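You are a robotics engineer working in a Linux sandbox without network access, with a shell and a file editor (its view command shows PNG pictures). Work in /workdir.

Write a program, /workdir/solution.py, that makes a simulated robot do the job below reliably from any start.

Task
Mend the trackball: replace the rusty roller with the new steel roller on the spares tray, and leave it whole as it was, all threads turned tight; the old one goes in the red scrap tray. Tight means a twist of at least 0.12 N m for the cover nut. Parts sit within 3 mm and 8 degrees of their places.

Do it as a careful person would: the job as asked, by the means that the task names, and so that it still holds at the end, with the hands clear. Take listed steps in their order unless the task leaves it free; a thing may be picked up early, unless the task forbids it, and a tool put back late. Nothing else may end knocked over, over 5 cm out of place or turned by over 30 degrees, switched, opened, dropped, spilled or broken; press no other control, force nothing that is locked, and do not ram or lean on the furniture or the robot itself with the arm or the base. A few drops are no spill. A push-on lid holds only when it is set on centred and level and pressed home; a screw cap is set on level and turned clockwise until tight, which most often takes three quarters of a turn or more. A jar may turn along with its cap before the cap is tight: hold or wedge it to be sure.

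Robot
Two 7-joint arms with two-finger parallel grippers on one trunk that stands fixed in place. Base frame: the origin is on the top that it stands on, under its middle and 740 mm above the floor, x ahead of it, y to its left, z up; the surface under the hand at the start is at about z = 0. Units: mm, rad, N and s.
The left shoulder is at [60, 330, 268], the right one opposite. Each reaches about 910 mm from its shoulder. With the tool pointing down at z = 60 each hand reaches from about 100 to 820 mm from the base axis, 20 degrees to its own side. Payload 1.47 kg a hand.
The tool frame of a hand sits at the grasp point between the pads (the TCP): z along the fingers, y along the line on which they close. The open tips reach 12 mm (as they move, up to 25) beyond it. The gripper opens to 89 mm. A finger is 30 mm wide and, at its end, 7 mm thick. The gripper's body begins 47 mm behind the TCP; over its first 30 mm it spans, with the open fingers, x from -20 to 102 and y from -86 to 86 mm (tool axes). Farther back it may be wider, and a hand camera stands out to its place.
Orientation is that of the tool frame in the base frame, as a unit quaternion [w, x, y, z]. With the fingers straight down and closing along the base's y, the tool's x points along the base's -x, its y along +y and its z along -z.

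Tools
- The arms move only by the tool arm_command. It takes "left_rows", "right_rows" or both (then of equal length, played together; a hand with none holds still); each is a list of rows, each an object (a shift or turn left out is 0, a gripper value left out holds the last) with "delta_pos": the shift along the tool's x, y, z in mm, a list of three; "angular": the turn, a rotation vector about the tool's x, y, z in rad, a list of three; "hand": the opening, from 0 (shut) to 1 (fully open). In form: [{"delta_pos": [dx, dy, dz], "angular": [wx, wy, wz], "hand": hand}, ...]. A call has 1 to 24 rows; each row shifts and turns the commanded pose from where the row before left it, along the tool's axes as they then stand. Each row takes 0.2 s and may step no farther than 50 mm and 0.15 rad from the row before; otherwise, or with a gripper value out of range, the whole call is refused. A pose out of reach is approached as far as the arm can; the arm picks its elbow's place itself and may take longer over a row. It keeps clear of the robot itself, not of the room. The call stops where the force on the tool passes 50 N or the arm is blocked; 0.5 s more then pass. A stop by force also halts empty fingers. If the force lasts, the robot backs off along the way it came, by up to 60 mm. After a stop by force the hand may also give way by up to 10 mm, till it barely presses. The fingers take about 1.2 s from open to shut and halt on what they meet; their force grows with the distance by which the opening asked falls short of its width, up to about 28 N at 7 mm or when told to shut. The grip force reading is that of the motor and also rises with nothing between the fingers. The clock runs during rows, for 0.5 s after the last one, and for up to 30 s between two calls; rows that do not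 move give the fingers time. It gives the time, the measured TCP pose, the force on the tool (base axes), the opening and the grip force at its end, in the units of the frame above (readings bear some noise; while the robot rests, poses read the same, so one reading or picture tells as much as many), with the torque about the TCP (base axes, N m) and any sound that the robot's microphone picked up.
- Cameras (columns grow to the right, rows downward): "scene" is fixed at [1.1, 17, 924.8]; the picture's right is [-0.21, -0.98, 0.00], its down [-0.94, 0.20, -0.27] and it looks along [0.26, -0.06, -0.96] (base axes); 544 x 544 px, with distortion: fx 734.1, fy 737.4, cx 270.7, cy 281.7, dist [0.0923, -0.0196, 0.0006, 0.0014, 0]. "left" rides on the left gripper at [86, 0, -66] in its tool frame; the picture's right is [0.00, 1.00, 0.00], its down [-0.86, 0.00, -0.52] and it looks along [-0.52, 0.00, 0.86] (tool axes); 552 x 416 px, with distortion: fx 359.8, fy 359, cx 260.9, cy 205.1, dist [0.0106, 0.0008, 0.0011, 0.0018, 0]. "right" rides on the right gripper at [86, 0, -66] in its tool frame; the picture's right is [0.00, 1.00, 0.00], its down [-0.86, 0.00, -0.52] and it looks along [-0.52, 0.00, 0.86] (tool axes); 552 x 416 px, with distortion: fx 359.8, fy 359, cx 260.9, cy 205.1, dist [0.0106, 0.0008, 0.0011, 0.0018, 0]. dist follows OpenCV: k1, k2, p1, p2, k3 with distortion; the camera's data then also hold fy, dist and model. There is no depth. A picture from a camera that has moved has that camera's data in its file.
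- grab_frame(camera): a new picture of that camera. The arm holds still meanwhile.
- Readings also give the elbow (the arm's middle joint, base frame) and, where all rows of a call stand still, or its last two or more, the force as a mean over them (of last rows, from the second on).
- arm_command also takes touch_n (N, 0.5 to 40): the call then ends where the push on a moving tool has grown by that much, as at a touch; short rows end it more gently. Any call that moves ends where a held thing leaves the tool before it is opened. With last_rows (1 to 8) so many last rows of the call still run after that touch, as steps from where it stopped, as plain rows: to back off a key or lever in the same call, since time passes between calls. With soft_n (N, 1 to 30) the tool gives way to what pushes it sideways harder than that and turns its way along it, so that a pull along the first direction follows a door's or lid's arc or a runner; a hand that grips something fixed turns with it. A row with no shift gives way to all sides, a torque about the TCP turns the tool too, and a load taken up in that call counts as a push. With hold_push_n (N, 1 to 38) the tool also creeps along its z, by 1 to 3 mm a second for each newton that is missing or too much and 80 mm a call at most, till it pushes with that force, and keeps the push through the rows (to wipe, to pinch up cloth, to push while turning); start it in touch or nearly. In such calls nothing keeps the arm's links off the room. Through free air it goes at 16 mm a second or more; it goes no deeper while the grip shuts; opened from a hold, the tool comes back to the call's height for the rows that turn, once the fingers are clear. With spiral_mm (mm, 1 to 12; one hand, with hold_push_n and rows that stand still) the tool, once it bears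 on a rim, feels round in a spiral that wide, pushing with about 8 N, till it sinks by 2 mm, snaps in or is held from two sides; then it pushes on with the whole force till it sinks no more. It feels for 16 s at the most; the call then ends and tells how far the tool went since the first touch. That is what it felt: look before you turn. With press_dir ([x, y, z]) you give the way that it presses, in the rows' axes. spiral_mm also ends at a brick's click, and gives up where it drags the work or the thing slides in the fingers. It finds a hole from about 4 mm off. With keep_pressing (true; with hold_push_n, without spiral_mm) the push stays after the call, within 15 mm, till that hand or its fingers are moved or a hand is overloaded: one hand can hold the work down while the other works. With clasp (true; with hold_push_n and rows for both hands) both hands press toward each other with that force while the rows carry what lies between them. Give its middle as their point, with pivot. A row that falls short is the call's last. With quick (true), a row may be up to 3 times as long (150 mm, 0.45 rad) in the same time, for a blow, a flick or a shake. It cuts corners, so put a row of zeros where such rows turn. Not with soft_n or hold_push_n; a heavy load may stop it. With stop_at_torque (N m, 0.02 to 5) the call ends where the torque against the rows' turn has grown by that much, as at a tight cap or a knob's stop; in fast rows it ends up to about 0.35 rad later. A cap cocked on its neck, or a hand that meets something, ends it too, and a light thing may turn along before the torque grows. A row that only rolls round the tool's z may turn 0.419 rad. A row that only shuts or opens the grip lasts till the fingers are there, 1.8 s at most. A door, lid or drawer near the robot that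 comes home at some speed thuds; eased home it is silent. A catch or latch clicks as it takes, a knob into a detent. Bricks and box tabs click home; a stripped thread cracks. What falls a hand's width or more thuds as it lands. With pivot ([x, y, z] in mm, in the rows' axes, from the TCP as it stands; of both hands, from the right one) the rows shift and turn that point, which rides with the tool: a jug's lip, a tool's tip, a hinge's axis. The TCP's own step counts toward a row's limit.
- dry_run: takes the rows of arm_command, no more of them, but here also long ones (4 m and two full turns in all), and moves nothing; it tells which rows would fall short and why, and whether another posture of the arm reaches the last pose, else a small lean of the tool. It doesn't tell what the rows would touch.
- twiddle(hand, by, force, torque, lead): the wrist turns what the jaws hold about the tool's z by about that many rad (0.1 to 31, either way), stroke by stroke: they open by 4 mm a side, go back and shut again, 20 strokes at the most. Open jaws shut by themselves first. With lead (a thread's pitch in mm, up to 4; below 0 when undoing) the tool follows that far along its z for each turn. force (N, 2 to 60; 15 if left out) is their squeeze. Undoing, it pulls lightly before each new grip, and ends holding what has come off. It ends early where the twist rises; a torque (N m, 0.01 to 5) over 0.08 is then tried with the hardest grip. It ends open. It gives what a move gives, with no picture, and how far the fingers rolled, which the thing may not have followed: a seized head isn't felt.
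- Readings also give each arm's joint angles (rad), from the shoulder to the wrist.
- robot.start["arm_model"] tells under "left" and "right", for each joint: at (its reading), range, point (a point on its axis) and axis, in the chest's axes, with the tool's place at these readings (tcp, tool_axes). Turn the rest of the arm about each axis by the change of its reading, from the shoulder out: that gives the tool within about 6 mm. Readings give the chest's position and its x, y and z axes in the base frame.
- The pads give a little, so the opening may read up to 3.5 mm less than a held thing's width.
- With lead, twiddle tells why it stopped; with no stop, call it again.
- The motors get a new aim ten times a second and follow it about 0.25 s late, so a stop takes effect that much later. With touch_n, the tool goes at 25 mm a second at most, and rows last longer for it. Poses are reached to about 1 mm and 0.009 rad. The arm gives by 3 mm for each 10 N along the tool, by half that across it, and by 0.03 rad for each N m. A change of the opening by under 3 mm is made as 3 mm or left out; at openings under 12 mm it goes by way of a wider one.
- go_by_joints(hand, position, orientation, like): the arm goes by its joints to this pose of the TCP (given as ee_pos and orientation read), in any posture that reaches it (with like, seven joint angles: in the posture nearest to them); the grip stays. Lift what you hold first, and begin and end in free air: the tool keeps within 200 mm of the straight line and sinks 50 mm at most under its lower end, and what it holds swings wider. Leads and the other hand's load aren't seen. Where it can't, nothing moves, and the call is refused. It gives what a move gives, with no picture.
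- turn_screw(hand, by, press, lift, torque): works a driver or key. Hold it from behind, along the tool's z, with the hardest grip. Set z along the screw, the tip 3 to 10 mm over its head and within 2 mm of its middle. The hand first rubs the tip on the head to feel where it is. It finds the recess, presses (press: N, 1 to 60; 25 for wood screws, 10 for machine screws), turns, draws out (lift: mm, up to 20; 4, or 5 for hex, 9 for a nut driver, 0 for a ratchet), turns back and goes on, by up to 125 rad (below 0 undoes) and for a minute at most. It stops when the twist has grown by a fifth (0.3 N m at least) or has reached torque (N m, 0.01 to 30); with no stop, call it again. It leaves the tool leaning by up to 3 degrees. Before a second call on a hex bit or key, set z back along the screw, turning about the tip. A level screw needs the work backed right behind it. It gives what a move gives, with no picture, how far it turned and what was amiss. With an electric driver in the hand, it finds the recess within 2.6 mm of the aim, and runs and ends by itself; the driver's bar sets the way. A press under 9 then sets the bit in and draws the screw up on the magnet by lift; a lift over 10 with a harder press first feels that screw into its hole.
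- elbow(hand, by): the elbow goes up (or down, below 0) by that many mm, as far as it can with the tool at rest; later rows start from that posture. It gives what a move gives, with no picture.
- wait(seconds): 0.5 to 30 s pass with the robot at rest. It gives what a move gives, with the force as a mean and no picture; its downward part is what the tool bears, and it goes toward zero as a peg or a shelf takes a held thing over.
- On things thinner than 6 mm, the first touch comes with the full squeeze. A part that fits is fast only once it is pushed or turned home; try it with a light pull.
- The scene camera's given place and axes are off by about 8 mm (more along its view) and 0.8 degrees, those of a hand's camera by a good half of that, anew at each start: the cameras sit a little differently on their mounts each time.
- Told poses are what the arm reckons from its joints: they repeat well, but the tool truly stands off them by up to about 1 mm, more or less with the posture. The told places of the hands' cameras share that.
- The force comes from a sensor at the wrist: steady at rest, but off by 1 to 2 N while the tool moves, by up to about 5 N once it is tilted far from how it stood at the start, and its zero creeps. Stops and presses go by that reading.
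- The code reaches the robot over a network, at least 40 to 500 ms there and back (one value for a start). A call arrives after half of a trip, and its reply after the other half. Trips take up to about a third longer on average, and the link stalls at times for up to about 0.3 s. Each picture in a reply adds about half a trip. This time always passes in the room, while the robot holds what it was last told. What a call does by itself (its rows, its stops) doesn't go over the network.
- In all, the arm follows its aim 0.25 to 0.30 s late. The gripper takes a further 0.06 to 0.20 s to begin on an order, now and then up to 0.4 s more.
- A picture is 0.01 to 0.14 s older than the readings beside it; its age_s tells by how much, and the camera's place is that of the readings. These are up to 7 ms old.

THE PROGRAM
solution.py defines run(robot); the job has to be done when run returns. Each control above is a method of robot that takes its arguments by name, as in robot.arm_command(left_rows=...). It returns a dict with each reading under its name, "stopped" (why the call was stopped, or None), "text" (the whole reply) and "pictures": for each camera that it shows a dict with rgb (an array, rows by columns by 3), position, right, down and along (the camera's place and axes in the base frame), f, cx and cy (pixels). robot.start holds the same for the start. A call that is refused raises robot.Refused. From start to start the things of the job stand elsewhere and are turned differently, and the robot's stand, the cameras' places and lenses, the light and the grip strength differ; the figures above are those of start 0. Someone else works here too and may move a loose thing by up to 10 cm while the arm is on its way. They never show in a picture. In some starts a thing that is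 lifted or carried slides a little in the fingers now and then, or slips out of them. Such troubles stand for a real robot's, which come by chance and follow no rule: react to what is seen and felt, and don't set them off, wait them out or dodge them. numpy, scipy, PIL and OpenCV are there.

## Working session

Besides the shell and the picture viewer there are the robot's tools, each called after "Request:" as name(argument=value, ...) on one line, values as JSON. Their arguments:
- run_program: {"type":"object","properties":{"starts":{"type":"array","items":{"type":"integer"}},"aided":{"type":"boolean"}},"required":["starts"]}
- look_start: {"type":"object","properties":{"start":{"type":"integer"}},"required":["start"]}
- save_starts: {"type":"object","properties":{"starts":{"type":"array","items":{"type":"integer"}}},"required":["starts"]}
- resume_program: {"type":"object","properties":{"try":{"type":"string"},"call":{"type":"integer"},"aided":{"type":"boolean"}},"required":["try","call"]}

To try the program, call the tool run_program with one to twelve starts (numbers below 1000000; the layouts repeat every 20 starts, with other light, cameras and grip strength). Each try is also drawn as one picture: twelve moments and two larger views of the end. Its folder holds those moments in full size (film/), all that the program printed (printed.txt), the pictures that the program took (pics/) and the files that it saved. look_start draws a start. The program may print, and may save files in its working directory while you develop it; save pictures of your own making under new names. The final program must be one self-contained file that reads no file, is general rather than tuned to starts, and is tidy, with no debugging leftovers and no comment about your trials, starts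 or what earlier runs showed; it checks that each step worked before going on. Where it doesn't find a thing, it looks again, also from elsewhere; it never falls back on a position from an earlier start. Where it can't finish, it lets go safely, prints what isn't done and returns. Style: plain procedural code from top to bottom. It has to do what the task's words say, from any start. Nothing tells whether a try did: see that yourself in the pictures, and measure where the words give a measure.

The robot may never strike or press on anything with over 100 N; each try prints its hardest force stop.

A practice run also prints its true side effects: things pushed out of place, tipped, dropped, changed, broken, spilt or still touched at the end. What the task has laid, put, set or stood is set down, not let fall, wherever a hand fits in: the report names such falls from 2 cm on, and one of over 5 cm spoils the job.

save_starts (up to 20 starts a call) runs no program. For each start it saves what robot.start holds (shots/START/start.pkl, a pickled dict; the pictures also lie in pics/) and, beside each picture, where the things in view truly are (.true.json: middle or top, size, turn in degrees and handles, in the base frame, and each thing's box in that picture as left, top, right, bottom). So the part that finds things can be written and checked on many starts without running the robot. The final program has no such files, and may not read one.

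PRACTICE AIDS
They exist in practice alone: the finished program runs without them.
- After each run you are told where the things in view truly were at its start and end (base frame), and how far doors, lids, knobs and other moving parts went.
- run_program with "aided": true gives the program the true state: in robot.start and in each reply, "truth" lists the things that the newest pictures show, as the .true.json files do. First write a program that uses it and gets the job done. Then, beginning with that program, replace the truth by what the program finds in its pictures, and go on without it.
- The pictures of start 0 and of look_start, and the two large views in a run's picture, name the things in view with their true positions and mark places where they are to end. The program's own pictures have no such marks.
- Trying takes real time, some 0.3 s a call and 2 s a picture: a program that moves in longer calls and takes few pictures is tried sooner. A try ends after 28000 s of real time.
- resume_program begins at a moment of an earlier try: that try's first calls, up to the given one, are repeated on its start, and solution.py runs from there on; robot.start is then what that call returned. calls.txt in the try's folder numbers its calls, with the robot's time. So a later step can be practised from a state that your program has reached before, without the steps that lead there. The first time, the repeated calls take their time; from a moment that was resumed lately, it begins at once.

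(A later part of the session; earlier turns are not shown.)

Request:
run_program(starts=[0,3,5,8,9,12,13,15,17,19], aided=true)

```text
start 0: the program ran to its end; ended at 1083 s after 714 calls; force stops 0; side effects: none; picture: runs/021_start0/film.png
truly, at the start (base frame, mm): trackball case middle [248.0, -97.0, 22.0], turned -106.0 degrees; steel roller middle [100.0, -177.0, 8.0], turned 139.0 degrees; ball middle [248.0, -97.0, 41.0], turned -106.0 degrees; trackball cover middle [248.0, -97.0, 46.0], turned -106.0 degrees; cover nut middle [266.0, -32.0, 44.0], turned -106.0 degrees; cover nut middle [230.0, -163.0, 44.0], turned -106.0 degrees; red scrap tray top [323.0, 87.0, 4.0], turned 86.0 degrees; scrap tray middle [323.0, 87.0, 12.0], turned -94.0 degrees; leaflet middle [506.0, -133.0, 133.0], turned -84.0 degrees; spares tray middle [224.0, -320.0, 8.0], turned -84.0 degrees
truly, at the end (base frame, mm): trackball case middle [247.0, -99.0, 22.0], turned -106.0 degrees; ball middle [247.0, -99.0, 41.0], turned -107.0 degrees; trackball cover middle [247.0, -100.0, 46.0], turned -106.0 degrees; cover nut middle [230.0, 39.0, 6.0], turned 41.0 degrees; cover nut middle [228.0, -164.0, 44.0], turned 131.0 degrees; rusty roller middle [324.0, 88.0, 12.0], turned 116.0 degrees; red scrap tray top [323.0, 87.0, 4.0], turned 86.0 degrees; scrap tray middle [323.0, 87.0, 12.0], turned -94.0 degrees; leaflet middle [506.0, -133.0, 133.0], turned -84.0 degrees; spares tray middle [224.0, -320.0, 8.0], turned -84.0 degrees
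put_cover_on: the grip on the cover missed
put_nut_on: the cover is not where it was
put_nut_on: the cover is not where it was
put_nut_on: the cover is not where it was
put_nut_on: the cover is not where it was
put_nut_on: the cover is not where it was
put_nut_on: the cover is not where it was
Not done: put nut on, slide back

start 3: the program ran to its end; ended at 883 s after 490 calls; force stops 0; side effects: none; picture: runs/021_start3/film.png
truly, at the start (base frame, mm): trackball case middle [285.0, -74.0, 22.0], turned -78.0 degrees; steel roller middle [116.0, -243.0, 8.0], turned -18.0 degrees; ball middle [285.0, -74.0, 41.0], turned -78.0 degrees; trackball cover middle [285.0, -74.0, 46.0], turned -78.0 degrees; cover nut middle [271.0, -7.0, 44.0], turned -78.0 degrees; cover nut middle [299.0, -141.0, 44.0], turned -78.0 degrees; red scrap tray top [312.0, 167.0, 4.0], turned 86.0 degrees; leaflet middle [514.0, -33.0, 133.0], turned -91.0 degrees; spares tray middle [253.0, -307.0, 8.0], turned -70.0 degrees; scrap tray middle [312.0, 167.0, 12.0], turned -94.0 degrees
truly, at the end (base frame, mm): trackball case middle [286.0, -74.0, 22.0], turned -79.0 degrees; steel roller middle [308.0, -69.0, 27.0], turned -79.0 degrees; steel roller middle [270.0, -56.0, 22.0], turned 41.0 degrees; steel roller middle [279.0, -96.0, 22.0], turned 162.0 degrees; ball middle [170.0, 140.0, 36.0], turned -78.0 degrees; trackball cover middle [170.0, 140.0, 12.0], turned -79.0 degrees; cover nut middle [290.0, 70.0, 6.0], turned 11.0 degrees; cover nut middle [330.0, -200.0, 6.0], turned -97.0 degrees; rusty roller middle [308.0, 181.0, 12.0], turned -94.0 degrees; red scrap tray top [312.0, 167.0, 4.0], turned 86.0 degrees; leaflet middle [514.0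, -33.0, 133.0], turned -91.0 degrees; spares tray middle [253.0, -307.0, 8.0], turned -70.0 degrees; scrap tray middle [312.0, 167.0, 12.0], turned -94.0 degrees
scrap_old_roller: the rusty roller does not lie as it should
fit_new_roller: the steel roller does not lie as it should
fit_new_roller: the grip on the steel roller missed
fit_new_roller: the grip on the steel roller missed
fit_new_roller: the grip on the steel roller missed
fit_new_roller: the grip on the steel roller missed
fit_new_roller: the grip on the steel roller missed
Not done: fit new roller, put ball in, put cover on, put nut on, put nut on, slide back

start 5: the program ran to its end; ended at 226 s after 135 calls; force stops 0; side effects: none; picture: runs/021_start5/film.png
truly, at the start (base frame, mm): trackball case middle [314.0, -99.0, 22.0], turned -125.0 degrees; steel roller middle [342.0, -308.0, 15.0], turned 39.0 degrees; ball middle [314.0, -99.0, 41.0], turned -125.0 degrees; trackball cover middle [314.0, -99.0, 46.0], turned -125.0 degrees; cover nut middle [352.0, -43.0, 44.0], turned -125.0 degrees; cover nut middle [275.0, -155.0, 44.0], turned -125.0 degrees; red scrap tray top [373.0, 94.0, 4.0], turned 73.0 degrees; scrap tray middle [373.0, 94.0, 12.0], turned -107.0 degrees; leaflet middle [559.0, -95.0, 133.0], turned -91.0 degrees; spares tray middle [272.0, -339.0, 8.0], turned -93.0 degrees
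truly, at the end (base frame, mm): trackball case middle [313.0, -100.0, 22.0], turned -125.0 degrees; steel roller middle [342.0, -308.0, 15.0], turned 39.0 degrees; ball middle [313.0, -100.0, 41.0], turned -125.0 degrees; trackball cover middle [313.0, -100.0, 46.0], turned -125.0 degrees; cover nut middle [352.0, -44.0, 44.0], turned -125.0 degrees; cover nut middle [390.0, -180.0, 6.0], turned -51.0 degrees; red scrap tray top [373.0, 94.0, 4.0], turned 73.0 degrees; leaflet middle [559.0, -95.0, 133.0], turned -91.0 degrees; spares tray middle [272.0, -339.0, 8.0], turned -93.0 degrees; scrap tray middle [373.0, 94.0, 12.0], turned -107.0 degrees
take_nut_off: there is no way for the arm to get there
take_nut_off: there is no way for the arm to get there
take_nut_off: there is no way for the arm to get there
take_nut_off: there is no way for the arm to get there
take_nut_off: there is no way for the arm to get there
take_nut_off: there is no way for the arm to get there
Not done: take nut off, take cover off, take ball out, find rusty roller, scrap old roller, fit new roller, put ball in, put cover on, put nut on, put nut on, slide back

start 8: the program ran to its end; ended at 258 s after 171 calls; force stops 0; side effects: none; picture: runs/021_start8/film.png
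truly, at the start (base frame, mm): trackball case middle [155.0, -106.0, 22.0], turned -77.0 degrees; steel roller middle [366.0, -159.0, 8.0], turned -35.0 degrees; ball middle [155.0, -106.0, 41.0], turned -77.0 degrees; trackball cover middle [155.0, -106.0, 46.0], turned -77.0 degrees; cover nut middle [139.0, -40.0, 44.0], turned -77.0 degrees; cover nut middle [170.0, -172.0, 44.0], turned -77.0 degrees; red scrap tray top [368.0, 79.0, 4.0], turned 83.0 degrees; leaflet middle [539.0, -145.0, 133.0], turned -92.0 degrees; spares tray middle [269.0, -369.0, 8.0], turned -82.0 degrees; scrap tray middle [368.0, 79.0, 12.0], turned -97.0 degrees
truly, at the end (base frame, mm): trackball case middle [158.0, -100.0, 22.0], turned -76.0 degrees; steel roller middle [366.0, -159.0, 8.0], turned -35.0 degrees; ball middle [158.0, -100.0, 41.0], turned -76.0 degrees; trackball cover middle [158.0, -100.0, 46.0], turned -76.0 degrees; cover nut middle [141.0, -35.0, 44.0], turned -76.0 degrees; cover nut middle [175.0, -166.0, 44.0], turned -76.0 degrees; red scrap tray top [368.0, 79.0, 4.0], turned 83.0 degrees; scrap tray middle [368.0, 79.0, 12.0], turned -97.0 degrees; spares tray middle [269.0, -369.0, 8.0], turned -82.0 degrees; leaflet middle [539.0, -145.0, 133.0], turned -92.0 degrees
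take_nut_off: there is no room to turn the nut
take_nut_off: there is no room to turn the nut
take_nut_off: there is no room to turn the nut
take_nut_off: there is no room to turn the nut
take_nut_off: there is no room to turn the nut
take_nut_off: there is no room to turn the nut
Not done: take nut off, take nut off, take cover off, take ball out, find rusty roller, scrap old roller, fit new roller, put ball in, put cover on, put nut on, put nut on, slide back

start 9: the program ran to its end; ended at 704 s after 416 calls; force stops 0; side effects: none; picture: runs/021_start9/film.png
truly, at the start (base frame, mm): trackball case middle [168.0, -48.0, 22.0], turned -112.0 degrees; steel roller middle [304.0, -277.0, 17.0], turned -157.0 degrees; ball middle [168.0, -48.0, 41.0], turned -112.0 degrees; trackball cover middle [168.0, -48.0, 46.0], turned -112.0 degrees; cover nut middle [194.0, 15.0, 44.0], turned -112.0 degrees; cover nut middle [143.0, -111.0, 44.0], turned -112.0 degrees; red scrap tray top [354.0, 62.0, 4.0], turned 72.0 degrees; leaflet middle [564.0, -106.0, 133.0], turned -92.0 degrees; scrap tray middle [354.0, 62.0, 12.0], turned -108.0 degrees; spares tray middle [258.0, -312.0, 8.0], turned -75.0 degrees
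truly, at the end (base frame, mm): trackball case middle [169.0, -49.0, 22.0], turned -112.0 degrees; steel roller middle [190.0, -57.0, 22.0], turned -112.0 degrees; steel roller middle [165.0, -26.0, 22.0], turned 8.0 degrees; steel roller middle [150.0, -64.0, 22.0], turned 128.0 degrees; ball middle [300.0, -99.0, 36.0], turned -112.0 degrees; trackball cover middle [300.0, -99.0, 12.0], turned -112.0 degrees; cover nut middle [190.0, 110.0, 6.0], turned -21.0 degrees; cover nut middle [229.0, 70.0, 6.0], turned -155.0 degrees; rusty roller middle [355.0, 61.0, 12.0], turned 102.0 degrees; red scrap tray top [354.0, 62.0, 4.0], turned 72.0 degrees; scrap tray middle [354.0, 62.0, 12.0], turned -108.0 degrees; spares tray middle [258.0, -312.0, 8.0], turned -75.0 degrees; leaflet middle [564.0, -106.0, 133.0], turned -92.0 degrees
fit_new_roller: the steel roller does not lie as it should
fit_new_roller: the grip on the steel roller missed
fit_new_roller: the grip on the steel roller missed
fit_new_roller: the grip on the steel roller missed
fit_new_roller: the grip on the steel roller missed
fit_new_roller: the grip on the steel roller missed
Not done: fit new roller, put ball in, put cover on, put nut on, put nut on, slide back

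start 12: the program ran to its end; ended at 1167 s after 730 calls; force stops 0; side effects: none; picture: runs/021_start12/film.png
truly, at the start (base frame, mm): trackball case middle [188.0, 103.0, 22.0], turned -134.0 degrees; steel roller middle [243.0, -68.0, 8.0], turned -11.0 degrees; ball middle [188.0, 103.0, 41.0], turned -134.0 degrees; trackball cover middle [188.0, 103.0, 46.0], turned -134.0 degrees; cover nut middle [235.0, 152.0, 44.0], turned -134.0 degrees; cover nut middle [140.0, 54.0, 44.0], turned -134.0 degrees; red scrap tray top [365.0, 181.0, 4.0], turned 89.0 degrees; leaflet middle [535.0, 10.0, 133.0], turned -89.0 degrees; scrap tray middle [365.0, 181.0, 12.0], turned -91.0 degrees
truly, at the end (base frame, mm): trackball case middle [187.0, 101.0, 22.0], turned -135.0 degrees; ball middle [187.0, 101.0, 41.0], turned -135.0 degrees; trackball cover middle [188.0, 101.0, 46.0], turned -135.0 degrees; cover nut middle [235.0, 149.0, 44.0], turned -21.0 degrees; cover nut middle [139.0, 53.0, 44.0], turned -36.0 degrees; rusty roller middle [368.0, 182.0, 12.0], turned 119.0 degrees; red scrap tray top [365.0, 181.0, 4.0], turned 89.0 degrees; scrap tray middle [365.0, 181.0, 12.0], turned -91.0 degrees; leaflet middle [535.0, 10.0, 133.0], turned -89.0 degrees; spares tray middle [252.0, -280.0, 8.0], turned -84.0 degrees
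put_cover_on: the arm was stopped on its way
The trackball is mended.

start 13: the program ran to its end; ended at 1002 s after 731 calls; force stops 0; side effects: none; picture: runs/021_start13/film.png
truly, at the start (base frame, mm): trackball case middle [213.0, -139.0, 22.0], turned -71.0 degrees; steel roller middle [53.0, -205.0, 8.0], turned -135.0 degrees; ball middle [213.0, -139.0, 41.0], turned -71.0 degrees; trackball cover middle [213.0, -139.0, 46.0], turned -71.0 degrees; cover nut middle [191.0, -75.0, 44.0], turned -71.0 degrees; cover nut middle [235.0, -204.0, 44.0], turned -71.0 degrees; red scrap tray top [259.0, 112.0, 4.0], turned 95.0 degrees; leaflet middle [456.0, -132.0, 133.0], turned -93.0 degrees; scrap tray middle [259.0, 112.0, 12.0], turned -85.0 degrees; spares tray middle [192.0, -361.0, 8.0], turned -89.0 degrees
truly, at the end (base frame, mm): trackball case middle [213.0, -140.0, 22.0], turned -72.0 degrees; ball middle [213.0, -140.0, 41.0], turned -73.0 degrees; trackball cover middle [214.0, -141.0, 46.0], turned -72.0 degrees; cover nut middle [220.0, 1.0, 6.0], turned 18.0 degrees; cover nut middle [266.0, -47.0, 9.0], turned -159.0 degrees; rusty roller middle [259.0, 109.0, 12.0], turned 125.0 degrees; red scrap tray top [259.0, 112.0, 4.0], turned 95.0 degrees; spares tray middle [192.0, -361.0, 8.0], turned -89.0 degrees; leaflet middle [456.0, -132.0, 133.0], turned -93.0 degrees
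take_cover_off: the arm was stopped on its way
take_cover_off: there is no way for the arm to get there
put_nut_on: the cover is not where it was
put_nut_on: the arm was stopped on its way
put_nut_on: the nut is nowhere to be seen
put_nut_on: there is no way for the arm to get there
put_nut_on: there is no way for the arm to get there
put_nut_on: the nut is nowhere to be seen
Not done: put nut on, put nut on, slide back

start 15: the program ran to its end; ended at 1513 s after 834 calls; force stops 0; side effects: none; picture: runs/021_start15/film.png
truly, at the start (base frame, mm): trackball case middle [212.0, -104.0, 22.0], turned -137.0 degrees; steel roller middle [57.0, -187.0, 8.0], turned -54.0 degrees; ball middle [212.0, -104.0, 41.0], turned -137.0 degrees; trackball cover middle [212.0, -104.0, 46.0], turned -137.0 degrees; cover nut middle [261.0, -58.0, 44.0], turned -137.0 degrees; cover nut middle [162.0, -151.0, 44.0], turned -137.0 degrees; red scrap tray top [346.0, 125.0, 4.0], turned 90.0 degrees; leaflet middle [537.0, -119.0, 133.0], turned -92.0 degrees; scrap tray middle [346.0, 125.0, 12.0], turned -90.0 degrees; spares tray middle [303.0, -367.0, 8.0], turned -80.0 degrees
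truly, at the end (base frame, mm): trackball case middle [209.0, -112.0, 22.0], turned -136.0 degrees; ball middle [209.0, -112.0, 41.0], turned -139.0 degrees; trackball cover middle [208.0, -112.0, 46.0], turned -136.0 degrees; cover nut middle [258.0, -65.0, 44.0], turned 26.0 degrees; cover nut middle [159.0, -158.0, 44.0], turned -136.0 degrees; rusty roller middle [321.0, 126.0, 12.0], turned 89.0 degrees; red scrap tray top [346.0, 125.0, 4.0], turned 90.0 degrees; leaflet middle [537.0, -119.0, 133.0], turned -92.0 degrees; scrap tray middle [346.0, 125.0, 12.0], turned -90.0 degrees; spares tray middle [303.0, -367.0, 8.0], turned -80.0 degrees
take_nut_off: there is no room to turn the nut
put_nut_on: there is no room to turn the nut
put_nut_on: the grip on the nut missed
The trackball is mended.

start 17: the program ran to its end; ended at 302 s after 171 calls; force stops 0; side effects: none; picture: runs/021_start17/film.png
truly, at the start (base frame, mm): trackball case middle [193.0, -116.0, 22.0], turned -123.0 degrees; steel roller middle [331.0, -195.0, 8.0], turned -174.0 degrees; ball middle [193.0, -116.0, 41.0], turned -123.0 degrees; trackball cover middle [193.0, -116.0, 46.0], turned -123.0 degrees; cover nut middle [230.0, -59.0, 44.0], turned -123.0 degrees; cover nut middle [156.0, -173.0, 44.0], turned -123.0 degrees; red scrap tray top [382.0, 46.0, 4.0], turned 107.0 degrees; leaflet middle [571.0, -137.0, 133.0], turned -91.0 degrees; scrap tray middle [382.0, 46.0, 12.0], turned -73.0 degrees; spares tray middle [306.0, -354.0, 8.0], turned -88.0 degrees
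truly, at the end (base frame, mm): trackball case middle [201.0, -98.0, 22.0], turned -124.0 degrees; steel roller middle [331.0, -195.0, 8.0], turned -174.0 degrees; ball middle [201.0, -98.0, 41.0], turned -124.0 degrees; trackball cover middle [201.0, -98.0, 46.0], turned -124.0 degrees; cover nut middle [239.0, -41.0, 44.0], turned -124.0 degrees; cover nut middle [164.0, -155.0, 44.0], turned -124.0 degrees; red scrap tray top [382.0, 46.0, 4.0], turned 107.0 degrees; scrap tray middle [382.0, 46.0, 12.0], turned -73.0 degrees; spares tray middle [306.0, -354.0, 8.0], turned -88.0 degrees; leaflet middle [571.0, -137.0, 133.0], turned -91.0 degrees
take_nut_off: there is no room to turn the nut
take_nut_off: there is no room to turn the nut
take_nut_off: there is no room to turn the nut
take_nut_off: there is no room to turn the nut
take_nut_off: there is no room to turn the nut
take_nut_off: there is no room to turn the nut
Not done: take nut off, take nut off, take cover off, take ball out, find rusty roller, scrap old roller, fit new roller, put ball in, put cover on, put nut on, put nut on, slide back

start 19: the program ran to its end; ended at 98 s after 56 calls; force stops 0; side effects: none; picture: runs/021_start19/film.png
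truly, at the start (base frame, mm): trackball case middle [219.0, -92.0, 22.0], turned -86.0 degrees; steel roller middle [173.0, -239.0, 8.0], turned -48.0 degrees; ball middle [219.0, -92.0, 41.0], turned -86.0 degrees; trackball cover middle [219.0, -92.0, 46.0], turned -86.0 degrees; cover nut middle [215.0, -24.0, 44.0], turned -86.0 degrees; cover nut middle [224.0, -160.0, 44.0], turned -86.0 degrees; red scrap tray top [357.0, 51.0, 4.0], turned 88.0 degrees; leaflet middle [552.0, -84.0, 133.0], turned -87.0 degrees; scrap tray middle [357.0, 51.0, 12.0], turned -92.0 degrees; spares tray middle [278.0, -365.0, 8.0], turned -91.0 degrees
truly, at the end (base frame, mm): trackball case middle [219.0, -92.0, 22.0], turned -86.0 degrees; steel roller middle [173.0, -239.0, 8.0], turned -48.0 degrees; ball middle [219.0, -92.0, 41.0], turned -86.0 degrees; trackball cover middle [219.0, -92.0, 46.0], turned -86.0 degrees; cover nut middle [215.0, -24.0, 44.0], turned -86.0 degrees; cover nut middle [224.0, -160.0, 44.0], turned -86.0 degrees; red scrap tray top [357.0, 51.0, 4.0], turned 88.0 degrees; spares tray middle [278.0, -365.0, 8.0], turned -91.0 degrees
get_bearings: there is no way for the arm to get there
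get_bearings: there is no way for the arm to get there
get_bearings: there is no way for the arm to get there
get_bearings: there is no way for the arm to get there
get_bearings: there is no way for the arm to get there
get_bearings: there is no way for the arm to get there
Not done: get bearings, take nut off, take nut off, take cover off, take ball out, find rusty roller, scrap old roller, fit new roller, put ball in, put cover on, put nut on, put nut on, slide back
```

```bash
cd /workdir && wc -l src/*.py && cat src/a_head.py src/b_geom.py src/c_things.py
```

```text
   43 src/a_head.py
   59 src/b_geom.py
   94 src/c_things.py
  150 src/d_move.py
  103 src/e_see.py
  159 src/f_find.py
  202 src/g_handle.py
  318 src/h_task.py
 1128 total
"""Mend the trackball with the right arm: open it, swap the rusty roller, close it again.

A pose is [x, y, z, yaw, pitch, roll] in the base frame (mm, degrees). The hand's pose is that of
its TCP with x toward its camera and z back up the tool, so an upright hand has no pitch or roll.
Things are found by fitting their outlines to the pictures of the hand's camera.
"""
from types import SimpleNamespace

import cv2
import numpy as np
from scipy.optimize import least_squares
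from scipy.spatial.transform import Rotation

FLIP = np.array([1.0, -1.0, -1.0])  # hand axes <-> tool axes
SHOULDER = np.array([60.0, -330.0, 268.0])
MIDDLE = np.array([270.0, -70.0])  # well clear of the mast and of both arms' feet
CELL = 2  # of the chart of the mat
CHART = np.moveaxis(np.mgrid[0:560:CELL, -480:340:CELL, 0:1][..., 0], 0, -1).astype(float)
SWEEPS = ([[330, y, 320, 0, -20] for y in (130, -70, -270)],
          [[250, -400, 320, -30, -10], [330, -200, 320, 60, 0], [200, -170, 320, 70, -10],
           [250, 20, 320, 110, -20], [300, 200, 320, 60, -20], [330, 0, 320, -60, 0]])

THREAD_PITCH = 1.0
TIGHT = 0.12  # N m
TRIES = 6

MAT_RGB = np.array([0.79, 1.19, 1.02])
# Hues as (red share, blue share, tolerance).
GREEN, BOARD, RED = np.array([[0.255, 0.34, 0.05], [0.26, 0.31, 0.06], [0.58, 0.21, 0.17]])
YELLOW, RUST, STEEL = np.array([[0.47, 0.15, 0.1], [0.47, 0.22, 0.09], [0.325, 0.34, 0.045]])
CREAM, ANY = np.array([[0.34, 0.31, 0.05], [0.33, 0.33, 9.0]])

job = SimpleNamespace()


class Thing(SimpleNamespace):
    __eq__, __ne__ = object.__eq__, object.__ne__


class Trouble(Exception):
    """A step did not work out; it is tried again after a new look."""


# ---------------------------------------------------------------- poses

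def pose(*values):
    flat = np.hstack(values).astype(float)
    return np.pad(flat, (0, 6 - len(flat)))


def axes(poses):
    return Rotation.from_euler('ZYX', poses[..., 3:], degrees=True).as_matrix()


def pose_of(position, matrix):
    return pose(position, Rotation.from_matrix(matrix).as_euler('ZYX', degrees=True))


def compose(a, b):
    return pose_of(a[:3] + axes(a) @ b[:3], axes(a) @ axes(b))


def invert(a):
    return pose_of(-axes(a).T @ a[:3], axes(a).T)


def placed(poses, points):
    """Points of a body in the base frame, for one pose or for many."""
    return poses[..., None, :3] + points @ np.swapaxes(axes(poses), -1, -2)


def raised(a, by):
    return a + pose(0, 0, by)


def toward(degrees):
    angle = np.radians(degrees)
    return np.stack([np.cos(angle), np.sin(angle), 0 * angle], -1)


def wrap(degrees, period=360):
    return (degrees + period / 2) % period - period / 2


def bearing(a):
    return np.degrees(np.arctan2(a[..., 1] - SHOULDER[1], a[..., 0] - SHOULDER[0]))


def distance(a, b):
    return np.hypot(a[..., 0] - b[..., 0], a[..., 1] - b[..., 1])


def grid(*ranges):
    """Every combination of the values in the ranges, as rows."""
    return np.reshape(np.meshgrid(*ranges, indexing='ij'), (len(ranges), -1)).T.astype(float)


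def spread_out(spots, yaws):
    """Level poses with each of the yaws at each of the spots."""
    return np.column_stack([spots.repeat(len(yaws), 0), np.tile(grid(yaws, 0, 0), (len(spots), 1))])


# ---------------------------------------------------------------- the things
# A shape is a table of outline points: place, tangent, facing, hue within, and bulge. A point
# with a bulge stands for the silhouette of a round body of that radius. It is in sight when its
# facing is turned to the camera.

def outline(places, tangents, hue, facing=np.zeros(3), bulge=0.0):
    count = len(places)
    columns = [np.broadcast_to(c, (count, 3)) for c in (places, tangents, facing, hue)]
    return np.float32(np.column_stack(columns + [np.full(count, bulge)]))


def circle(centre, radius, hue, count=16):
    angles = np.arange(count) * 360 / count
    return outline(centre + radius * toward(angles), toward(angles + 90), hue, [0, 0, 1])


def rectangle(centre, length, width, hue, corner=2.0, count=8):
    sides = []
    for angle, out, half in ((0, length, width), (90, width, length),
                             (180, length, width), (270, width, length)):
        along = np.linspace(-1, 1, count)[:, None] * (half / 2 - corner) * toward(angle + 90)
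        sides.append(outline(centre + out / 2 * toward(angle) + along, toward(angle + 90), hue))
    return np.vstack(sides)


def dumbbell(hue):
    """A roller along x: the sides of its shaft and flanges, and the flanges' rims and faces."""
    parts = []
    spokes = toward(np.arange(12) * 30.0)[:, [2, 0, 1]]
    rims = np.cross([1, 0, 0], spokes)
    for end in (-1, 1):
        for places, radius in ((np.linspace(-12, 12, 7), 4.6), ([-20, -17.5, 17.5, 20], 7.6)):
            parts.append(outline(np.outer(places, [1, 0, 0]), [end, 0, 0], hue, bulge=radius))
        for x in (21.6, 15.5):
            parts.append(outline(7.7 * spokes + [end * x, 0, 0], rims, ANY, spokes))
        parts.append(outline(6.4 * spokes + [end * 22, 0, 0], rims, ANY, [end, 0, 0]))
    return np.vstack(parts)


def open_case(side):
    """The case's rim, and the two circuit boards on one side of its floor."""
    rim = [rectangle([0, 0, 34], 170, 120, CREAM, 12), rectangle([0, 0, 34], 164, 114, ANY, 12)]
    return np.vstack(rim + [rectangle([x, 34 * side, 8.5], 22, 28, BOARD, count=5) for x in (-58, 58)])


def make(name, shape, least, period, half, rest, top, handle=None, opening=None, widths=None):
    """A thing of the job.

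    least: the lowest match at which it counts as seen; period: the yaw after which it looks the
    same (0 if round); half: half its footprint; rest: its z on the mat; top, handle: the heights
    of its top and of its grip over that z; opening, widths: the jaws' gap before and in the grip.
    """
    underside = grid(*(np.linspace(-h, h, int(h / 6) + 2) for h in half), -rest)
    return Thing(name=name, shape=shape, least=least, period=period, half=np.array(half), rest=rest,
                 top=top, handle=handle, opening=opening, widths=widths, underside=underside)


DOTS = grid((-64, 64), (-43, 43), 39)
STUDS = [pose(x, 0, 44) for x in (-68, 68)]
BALL_SEAT = pose(0, 0, 41)
SEATS = [pose(23 * toward(yaw + 90)[:2], 22, yaw) for yaw in (0, 120, 240)]

CASE = make('case', open_case(1), 0.33, 360, (85, 60), 0, 44)
TRAY = make('scrap tray', rectangle([0, 0, 24], 110, 90, RED, 10), 0.45, 180, (55, 45), 0, 24)
COVER = make('cover', np.vstack([circle(dot, 10, RED) for dot in DOTS]),
             0.45, 180, (85, 60), -34, 38, 43, 75, (53, 61))
BALL = make('ball', outline(np.zeros((32, 3)), toward(np.arange(32) * 11.25), YELLOW, bulge=25.1),
            0.4, 0, (25, 25), 25.5, 25.5, -5, 71, (46, 54))
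NUTS = [make('nut', np.vstack([circle([0, 0, 6], 9, STEEL, 24), circle([0, 0, 6], 3, ANY, 12)]),
             0.45, 0, (9, 9), 6, 6, 1.3, 29, (16.5, 21.5)) for _ in STUDS]
OLD = make('rusty roller', dumbbell(RUST), 0.25, 180, (22, 8), 8, 8, 0, 23, (7, 17.5))
NEW = make('steel roller', dumbbell(STEEL), 0.3, 180, (22, 8), 8, 8, 0, 23, (7, 17.5))
THINGS = [CASE, TRAY, COVER, BALL, *NUTS, OLD, NEW]


def note(thing, where):
    """Note where a thing is; what is on it has moved along with it."""
    for other in THINGS:
        if other.on is thing:
            note(other, compose(where, compose(invert(thing.pose), other.pose)))
    thing.pose, thing.sure = where, True


def skyline(points, but=None, margin=10):
    """The height of the known things at or near these points."""
    height = np.zeros(points.shape[:-1])
    for thing in THINGS:
        if thing.pose is not None and thing is not but and thing is not job.held:
            within = (points - thing.pose[:3]) @ axes(pose(0, 0, 0, thing.pose[3]))
            over = (np.abs(within[..., :2]) < thing.half + margin).all(-1)
            height = np.maximum(height, over * (thing.pose[2] + thing.top))
    return height
```

```bash
cd /workdir && cat src/d_move.py src/e_see.py
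```

```text
# ---------------------------------------------------------------- moving

def hand():
    """The measured pose of the hand, with its yaw counted as the wrist is wound."""
    w, x, y, z = job.now['right_orientation']
    now = pose_of(job.now['right_ee_pos'], Rotation.from_quat([x, y, z, w]).as_matrix() * FLIP)
    wound = bearing(now) - np.degrees(job.now['right_joint angles'][6])
    now[3] = wound + wrap(now[3] - wound)
    return now


def gap():
    return job.now['right_finger_gap']


def tip_reach():
    """How far the fingertips stand beyond the TCP at the present opening."""
    return np.interp(gap(), [27, 40, 61, 71, 89], [26, 25.1, 21.8, 19, 13])


def play(rows, **options):
    """Run rows and tell whether they were stopped."""
    for first in range(0, len(rows), 24):
        job.now = job.robot.arm_command(right_rows=rows[first:first + 24], **options)
        if job.now['stopped']:
            return True
    return False


def steps(path, step, turn):
    """Poses along a path, at most step mm and turn degrees apart."""
    poses = [path[0]]
    for a, b in zip(path, path[1:]):
        count = max(np.linalg.norm(b[:3] - a[:3]) / step, np.abs(b[3:] - a[3:]).sum() / turn)
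        if count > 1e-6:
            poses.extend(np.linspace(a, b, int(np.ceil(count)) + 1)[1:])
    return np.array(poses)


def rows_along(path, step, turn=8.0):
    poses = steps(path, step, turn)
    return [dict(delta_pos=(FLIP * (axes(a).T @ (b[:3] - a[:3]))).tolist(),
                 angular=(FLIP * Rotation.from_matrix(axes(a).T @ axes(b)).as_rotvec()).tolist())
            for a, b in zip(poses, poses[1:])]


def move(goal, step=20, **options):
    """Go straight to a pose near by."""
    now = hand()
    goal = pose(goal[:3], now[3] + wrap(goal[3] - now[3]), goal[4:])
    return play(rows_along([now, goal], step) or [{}], **options)


def jaws(opening):
    play([dict(hand=min(1.0, opening / 89))])


def hand_points():
    """Points on the outside of the fingers, the gripper, its camera, the wrist and the load."""
    half = gap() / 2
    fingers = [[x, side * (half + out), z] for x in (-15, 15) for side in (-1, 1)
               for out, z in ((7, -25), (16, 0), (32, 25))]
    body = [[x, side * (half + 42), z] for x in (-22, 30) for side in (-1, 1) for z in (47, 110)]
    camera = [[x, y, z] for x in (65, 104) for y in (-25, 25) for z in (47, 95)]
    wrist = [toward(a) * 55 + [0, 0, z] for a in np.arange(0, 360, 45) for z in (170, 250, 310)]
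    load = placed(job.grasp, job.held.underside).tolist() if job.held else []
    return np.array(fingers + body + camera + wrist + load, float)


def headroom(points):
    """The distance of points from the tall things: the leaflet, the mast and the arms' feet."""
    z = points[..., 2]
    edge, slant, middle = job.leaflet
    ahead = edge + slant * points[..., 1] + 0.36 * np.minimum(z, 265) - points[..., 0]
    ahead = np.maximum(ahead, np.abs(points[..., 1] - middle) - 240)
    mast = distance(points, np.zeros(2)) - np.where(z < 200, 62, 40)
    feet = np.hypot(points[..., 0] - SHOULDER[0], np.abs(points[..., 1]) + SHOULDER[1])
    feet = np.maximum(feet - np.where(z < 20, 66, 58), z - 340)
    return np.minimum(np.maximum(ahead, z - 265), np.minimum(mast, feet))


def wrist_room(poses):
    """How far the arm is from being folded shut at these poses (mm at the wrist)."""
    up = axes(poses)[..., 2]
    arm = poses[..., :3] + 247 * up - SHOULDER
    along = (arm * up).sum(-1)
    across = np.linalg.norm(arm - along[..., None] * up, axis=-1)
    return np.hypot(along, across - 76) - 140


def fits(poses):
    """Whether the arm can take these poses with the hand and its load clear of tall things."""
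    return ((headroom(placed(poses, hand_points())).min(-1) > 6) & (wrist_room(poses) > 0)
            & (np.abs(wrap(poses[..., 3] - bearing(poses))) < 150))


def clearance(poses):
    """How far the hand is above its travelling height; with a load that is kept low."""
    points = placed(poses, hand_points())
    return (points[..., 2] - np.maximum(skyline(points), 26 if job.held else 70)).min(-1) - 4


def hovering(goal):
    return raised(goal, max(0, 0.1 - clearance(goal)))


def route(goal):
    """The lowest clear path up, across and down to a goal, or None."""
    now = hand()
    goal = pose(goal[:3], bearing(goal) + wrap(goal[3] - bearing(goal)), goal[4:])
    for z in (*range(50, 140, 6), 200, 320):
        start, end = (raised(p, max(0, z - p[2])) for p in (hovering(now), goal))
        middle = pose(MIDDLE, max(start[2], end[2]))
        ways = ([], [pose(middle[:3], (start[3] + end[3]) / 2)],
                [pose(middle[:3], start[3]), pose(middle[:3], end[3])])
        for vias in ways if z > 125 else ways[:1]:
            across = steps([start, *vias, end], 8, 8)
            if fits(across).all() and (clearance(across) > 0).all():
                return [now, start, *vias, end, goal]
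    return None


def in_reach(path):
    return 'short' not in job.robot.dry_run(right_rows=rows_along(path, 400, 60) or [{}])['text']


def travel(goals):
    """Go to hover over the first of the goals that can be reached, and return that goal."""
    for goal in goals:
        hover = hovering(goal)
        path = route(hover) if fits(np.array([goal, hover])).all() else None
        if path and in_reach(path + [raised(path[-1], goal[2] - hover[2])]):
            step = 15 if job.held else 45
            if play(rows_along(path[:2], step) + [{}] + rows_along(path[1:], step) + [{}]):
                raise Trouble('the arm was stopped on its way')
            return goal
    raise Trouble('there is no way for the arm to get there')


def park_arms():
    """Fold the left arm up out of the way and bring the right one over the work."""
    roll = float(np.copysign(2.5, job.now['left_joint angles'][6]))
    for side, goal, joints in (
            ('left', pose(276, 330, 509, np.degrees(roll)), [0, -0.64, 0, 1.75, 0, 2.03, roll]),
            ('right', pose(337, -97, 320, 40), [0.7, -0.4, 0, 2.2, 0, 1.34, 0])):
        x, y, z, w = Rotation.from_matrix(axes(goal) * FLIP).as_quat()
        job.now = job.robot.go_by_joints(hand=side, position=goal[:3].tolist(),
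                                         orientation=[w, x, y, z], like=joints)


# ---------------------------------------------------------------- seeing

def look():
    """A new picture, undistorted and smoothed, with where it was taken and what the hand hides."""
    shot = job.robot.grab_frame(camera='right')['pictures']['right']
    lens = np.array([[shot['f'], 0, shot['cx']], [0, shot['fy'], shot['cy']], [0, 0, 1]])
    turn = np.array([shot['right'], shot['down'], shot['along']]).T
    rgb = cv2.undistort(shot['rgb'].astype(np.float32) + 6, lens, np.array(shot['dist']))
    seen = cv2.erode((rgb.min(-1) > 5).astype(np.float32), np.ones((3, 3)))
    if job.mount is None:
        mat = rgb[rgb[..., 1] > 1.15 * rgb[..., 0]]
        job.balance = np.float32(MAT_RGB / np.median(mat / mat.mean(-1, keepdims=True), 0))
        job.mount = pose((shot['position'] - hand()[:3]) @ turn)
    view = SimpleNamespace(rgb=np.dstack([cv2.GaussianBlur(rgb, (0, 0), 0.8) * job.balance, seen]),
                           lens=lens, anchor=pose_of(hand()[:3], turn), clear=seen.copy())
    finger = np.array([[x, gap() / 2 + out, z] for x in (-16, 16)
                       for out, z in ((0, -tip_reach()), (9, -tip_reach()), (0, 40), (26, 40))])
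    bodies = [finger, finger * [1, -1, 1]]
    if job.held:
        top = job.held.underside * [1, 1, 0] + [0, 0, job.held.top]
        bodies.append(placed(job.grasp, np.vstack([job.held.underside, top])))
    for body in bodies:
        corners = np.int32(pixels(view, in_camera(view, placed(hand(), body))))
        cv2.fillConvexPoly(view.clear, cv2.convexHull(corners), 0)
    return view


def camera(view):
    return compose(view.anchor, job.mount)


def in_camera(view, points):
    return (points - camera(view)[:3]) @ axes(camera(view))


def pixels(view, points):
    return (points / np.maximum(points[..., 2:], 1)) @ view.lens[:2].T


def sample(image, places):
    return cv2.remap(image, np.float32(places), None, cv2.INTER_LINEAR)


def likeness(rgb, colour):
    """How near colours are to a hue, from 0 to 1; colour is (red share, blue share, tolerance)."""
    share = rgb[..., [0, 2]] / (rgb[..., :3].sum(-1, keepdims=True) + 1)
    return 1 / (1 + (((share - colour[..., :2]) ** 2).sum(-1) / colour[..., 2] ** 2) ** 2)


def contrast(one, other):
    """The difference between colours, with less weight on mere brightness."""
    step = one[..., :3] - other[..., :3]
    step -= 0.6 * step.mean(-1, keepdims=True)
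    return np.linalg.norm(step, axis=-1) / (one[..., 1] + other[..., 1] + 60)


def match(shape, views, poses, reach, masked=True, strict=False):
    """How well a shape's outline lies on edges in the views, from 0 to 1, for each pose.

    A strict match counts faint edges too, but only those that run along the outline.
    """
    total, counted = 0, 0
    for view in views:
        turn = np.float32(np.swapaxes(axes(poses), 1, 2) @ axes(camera(view)))
        places = np.float32(in_camera(view, poses[:, None, :3])) + shape[:, :3] @ turn
        outward = np.cross(places, shape[:, 3:6] @ turn)
        outward /= np.linalg.norm(outward, axis=-1, keepdims=True) + 1e-6
        away = np.linalg.norm(places, axis=-1, keepdims=True)
        bulge = shape[:, 12:] * (1 + (shape[:, 12:] / away) ** 2 / 2)
        across = np.maximum(reach, away / view.lens[0, 0])
        inner, outer = (pixels(view, places + outward * (bulge + side * across)) for side in (-1, 1))
        within, without = sample(view.rgb, inner), sample(view.rgb, outer)
        facing = (places * (shape[:, 6:9] @ turn)).sum(-1) <= 0
        sighted = within[..., 3] * without[..., 3] * facing
        if masked:
            sighted *= sample(view.clear, outer)
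        edge = contrast(within, without)
        worth = edge / (edge + 0.08)
        if strict:
            along = (outer - inner)[..., ::-1] * [1, -1]
            skew = contrast(*(sample(view.rgb, (inner + outer + side * along) / 2) for side in (-1, 1)))
            worth = (edge - skew) / (edge + skew + 0.02)
        total += (worth * sighted * (0.25 + 0.75 * likeness(within, shape[:, 9:12]))).sum(1)
        counted += (0.7 * sighted + 0.3 * facing).sum(1)
    return total / (counted + 1e-6)


def settle(shape, views, start, spread, masked=True):
    """The best pose of a shape within about spread of a start (in its own axes), and its match."""
    chance = np.random.default_rng(0)
    scale = np.diag(pose(spread) + 1e-3)
    scale[:3, :3] = scale[:3, :3] @ axes(start).T
    mean, scatter = np.zeros(6), np.eye(6)
    for reach in np.geomspace(np.clip(spread[0] / 2, 1, 4), 0.15, 14):
        tries = chance.multivariate_normal(mean, scatter, 400)
        worth = match(shape, views, start + tries @ scale, reach, masked)
        best = tries[np.argsort(0.002 * (tries ** 2).sum(1) - worth)[:40]]
        scatter = 0.3 * scatter + 0.7 * (best - mean).T @ (best - mean) / 40
        mean = best.mean(0)
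    found = start + mean @ scale
    return found, match(shape, views, found[None], 0.7, masked, strict=True)[0]
```

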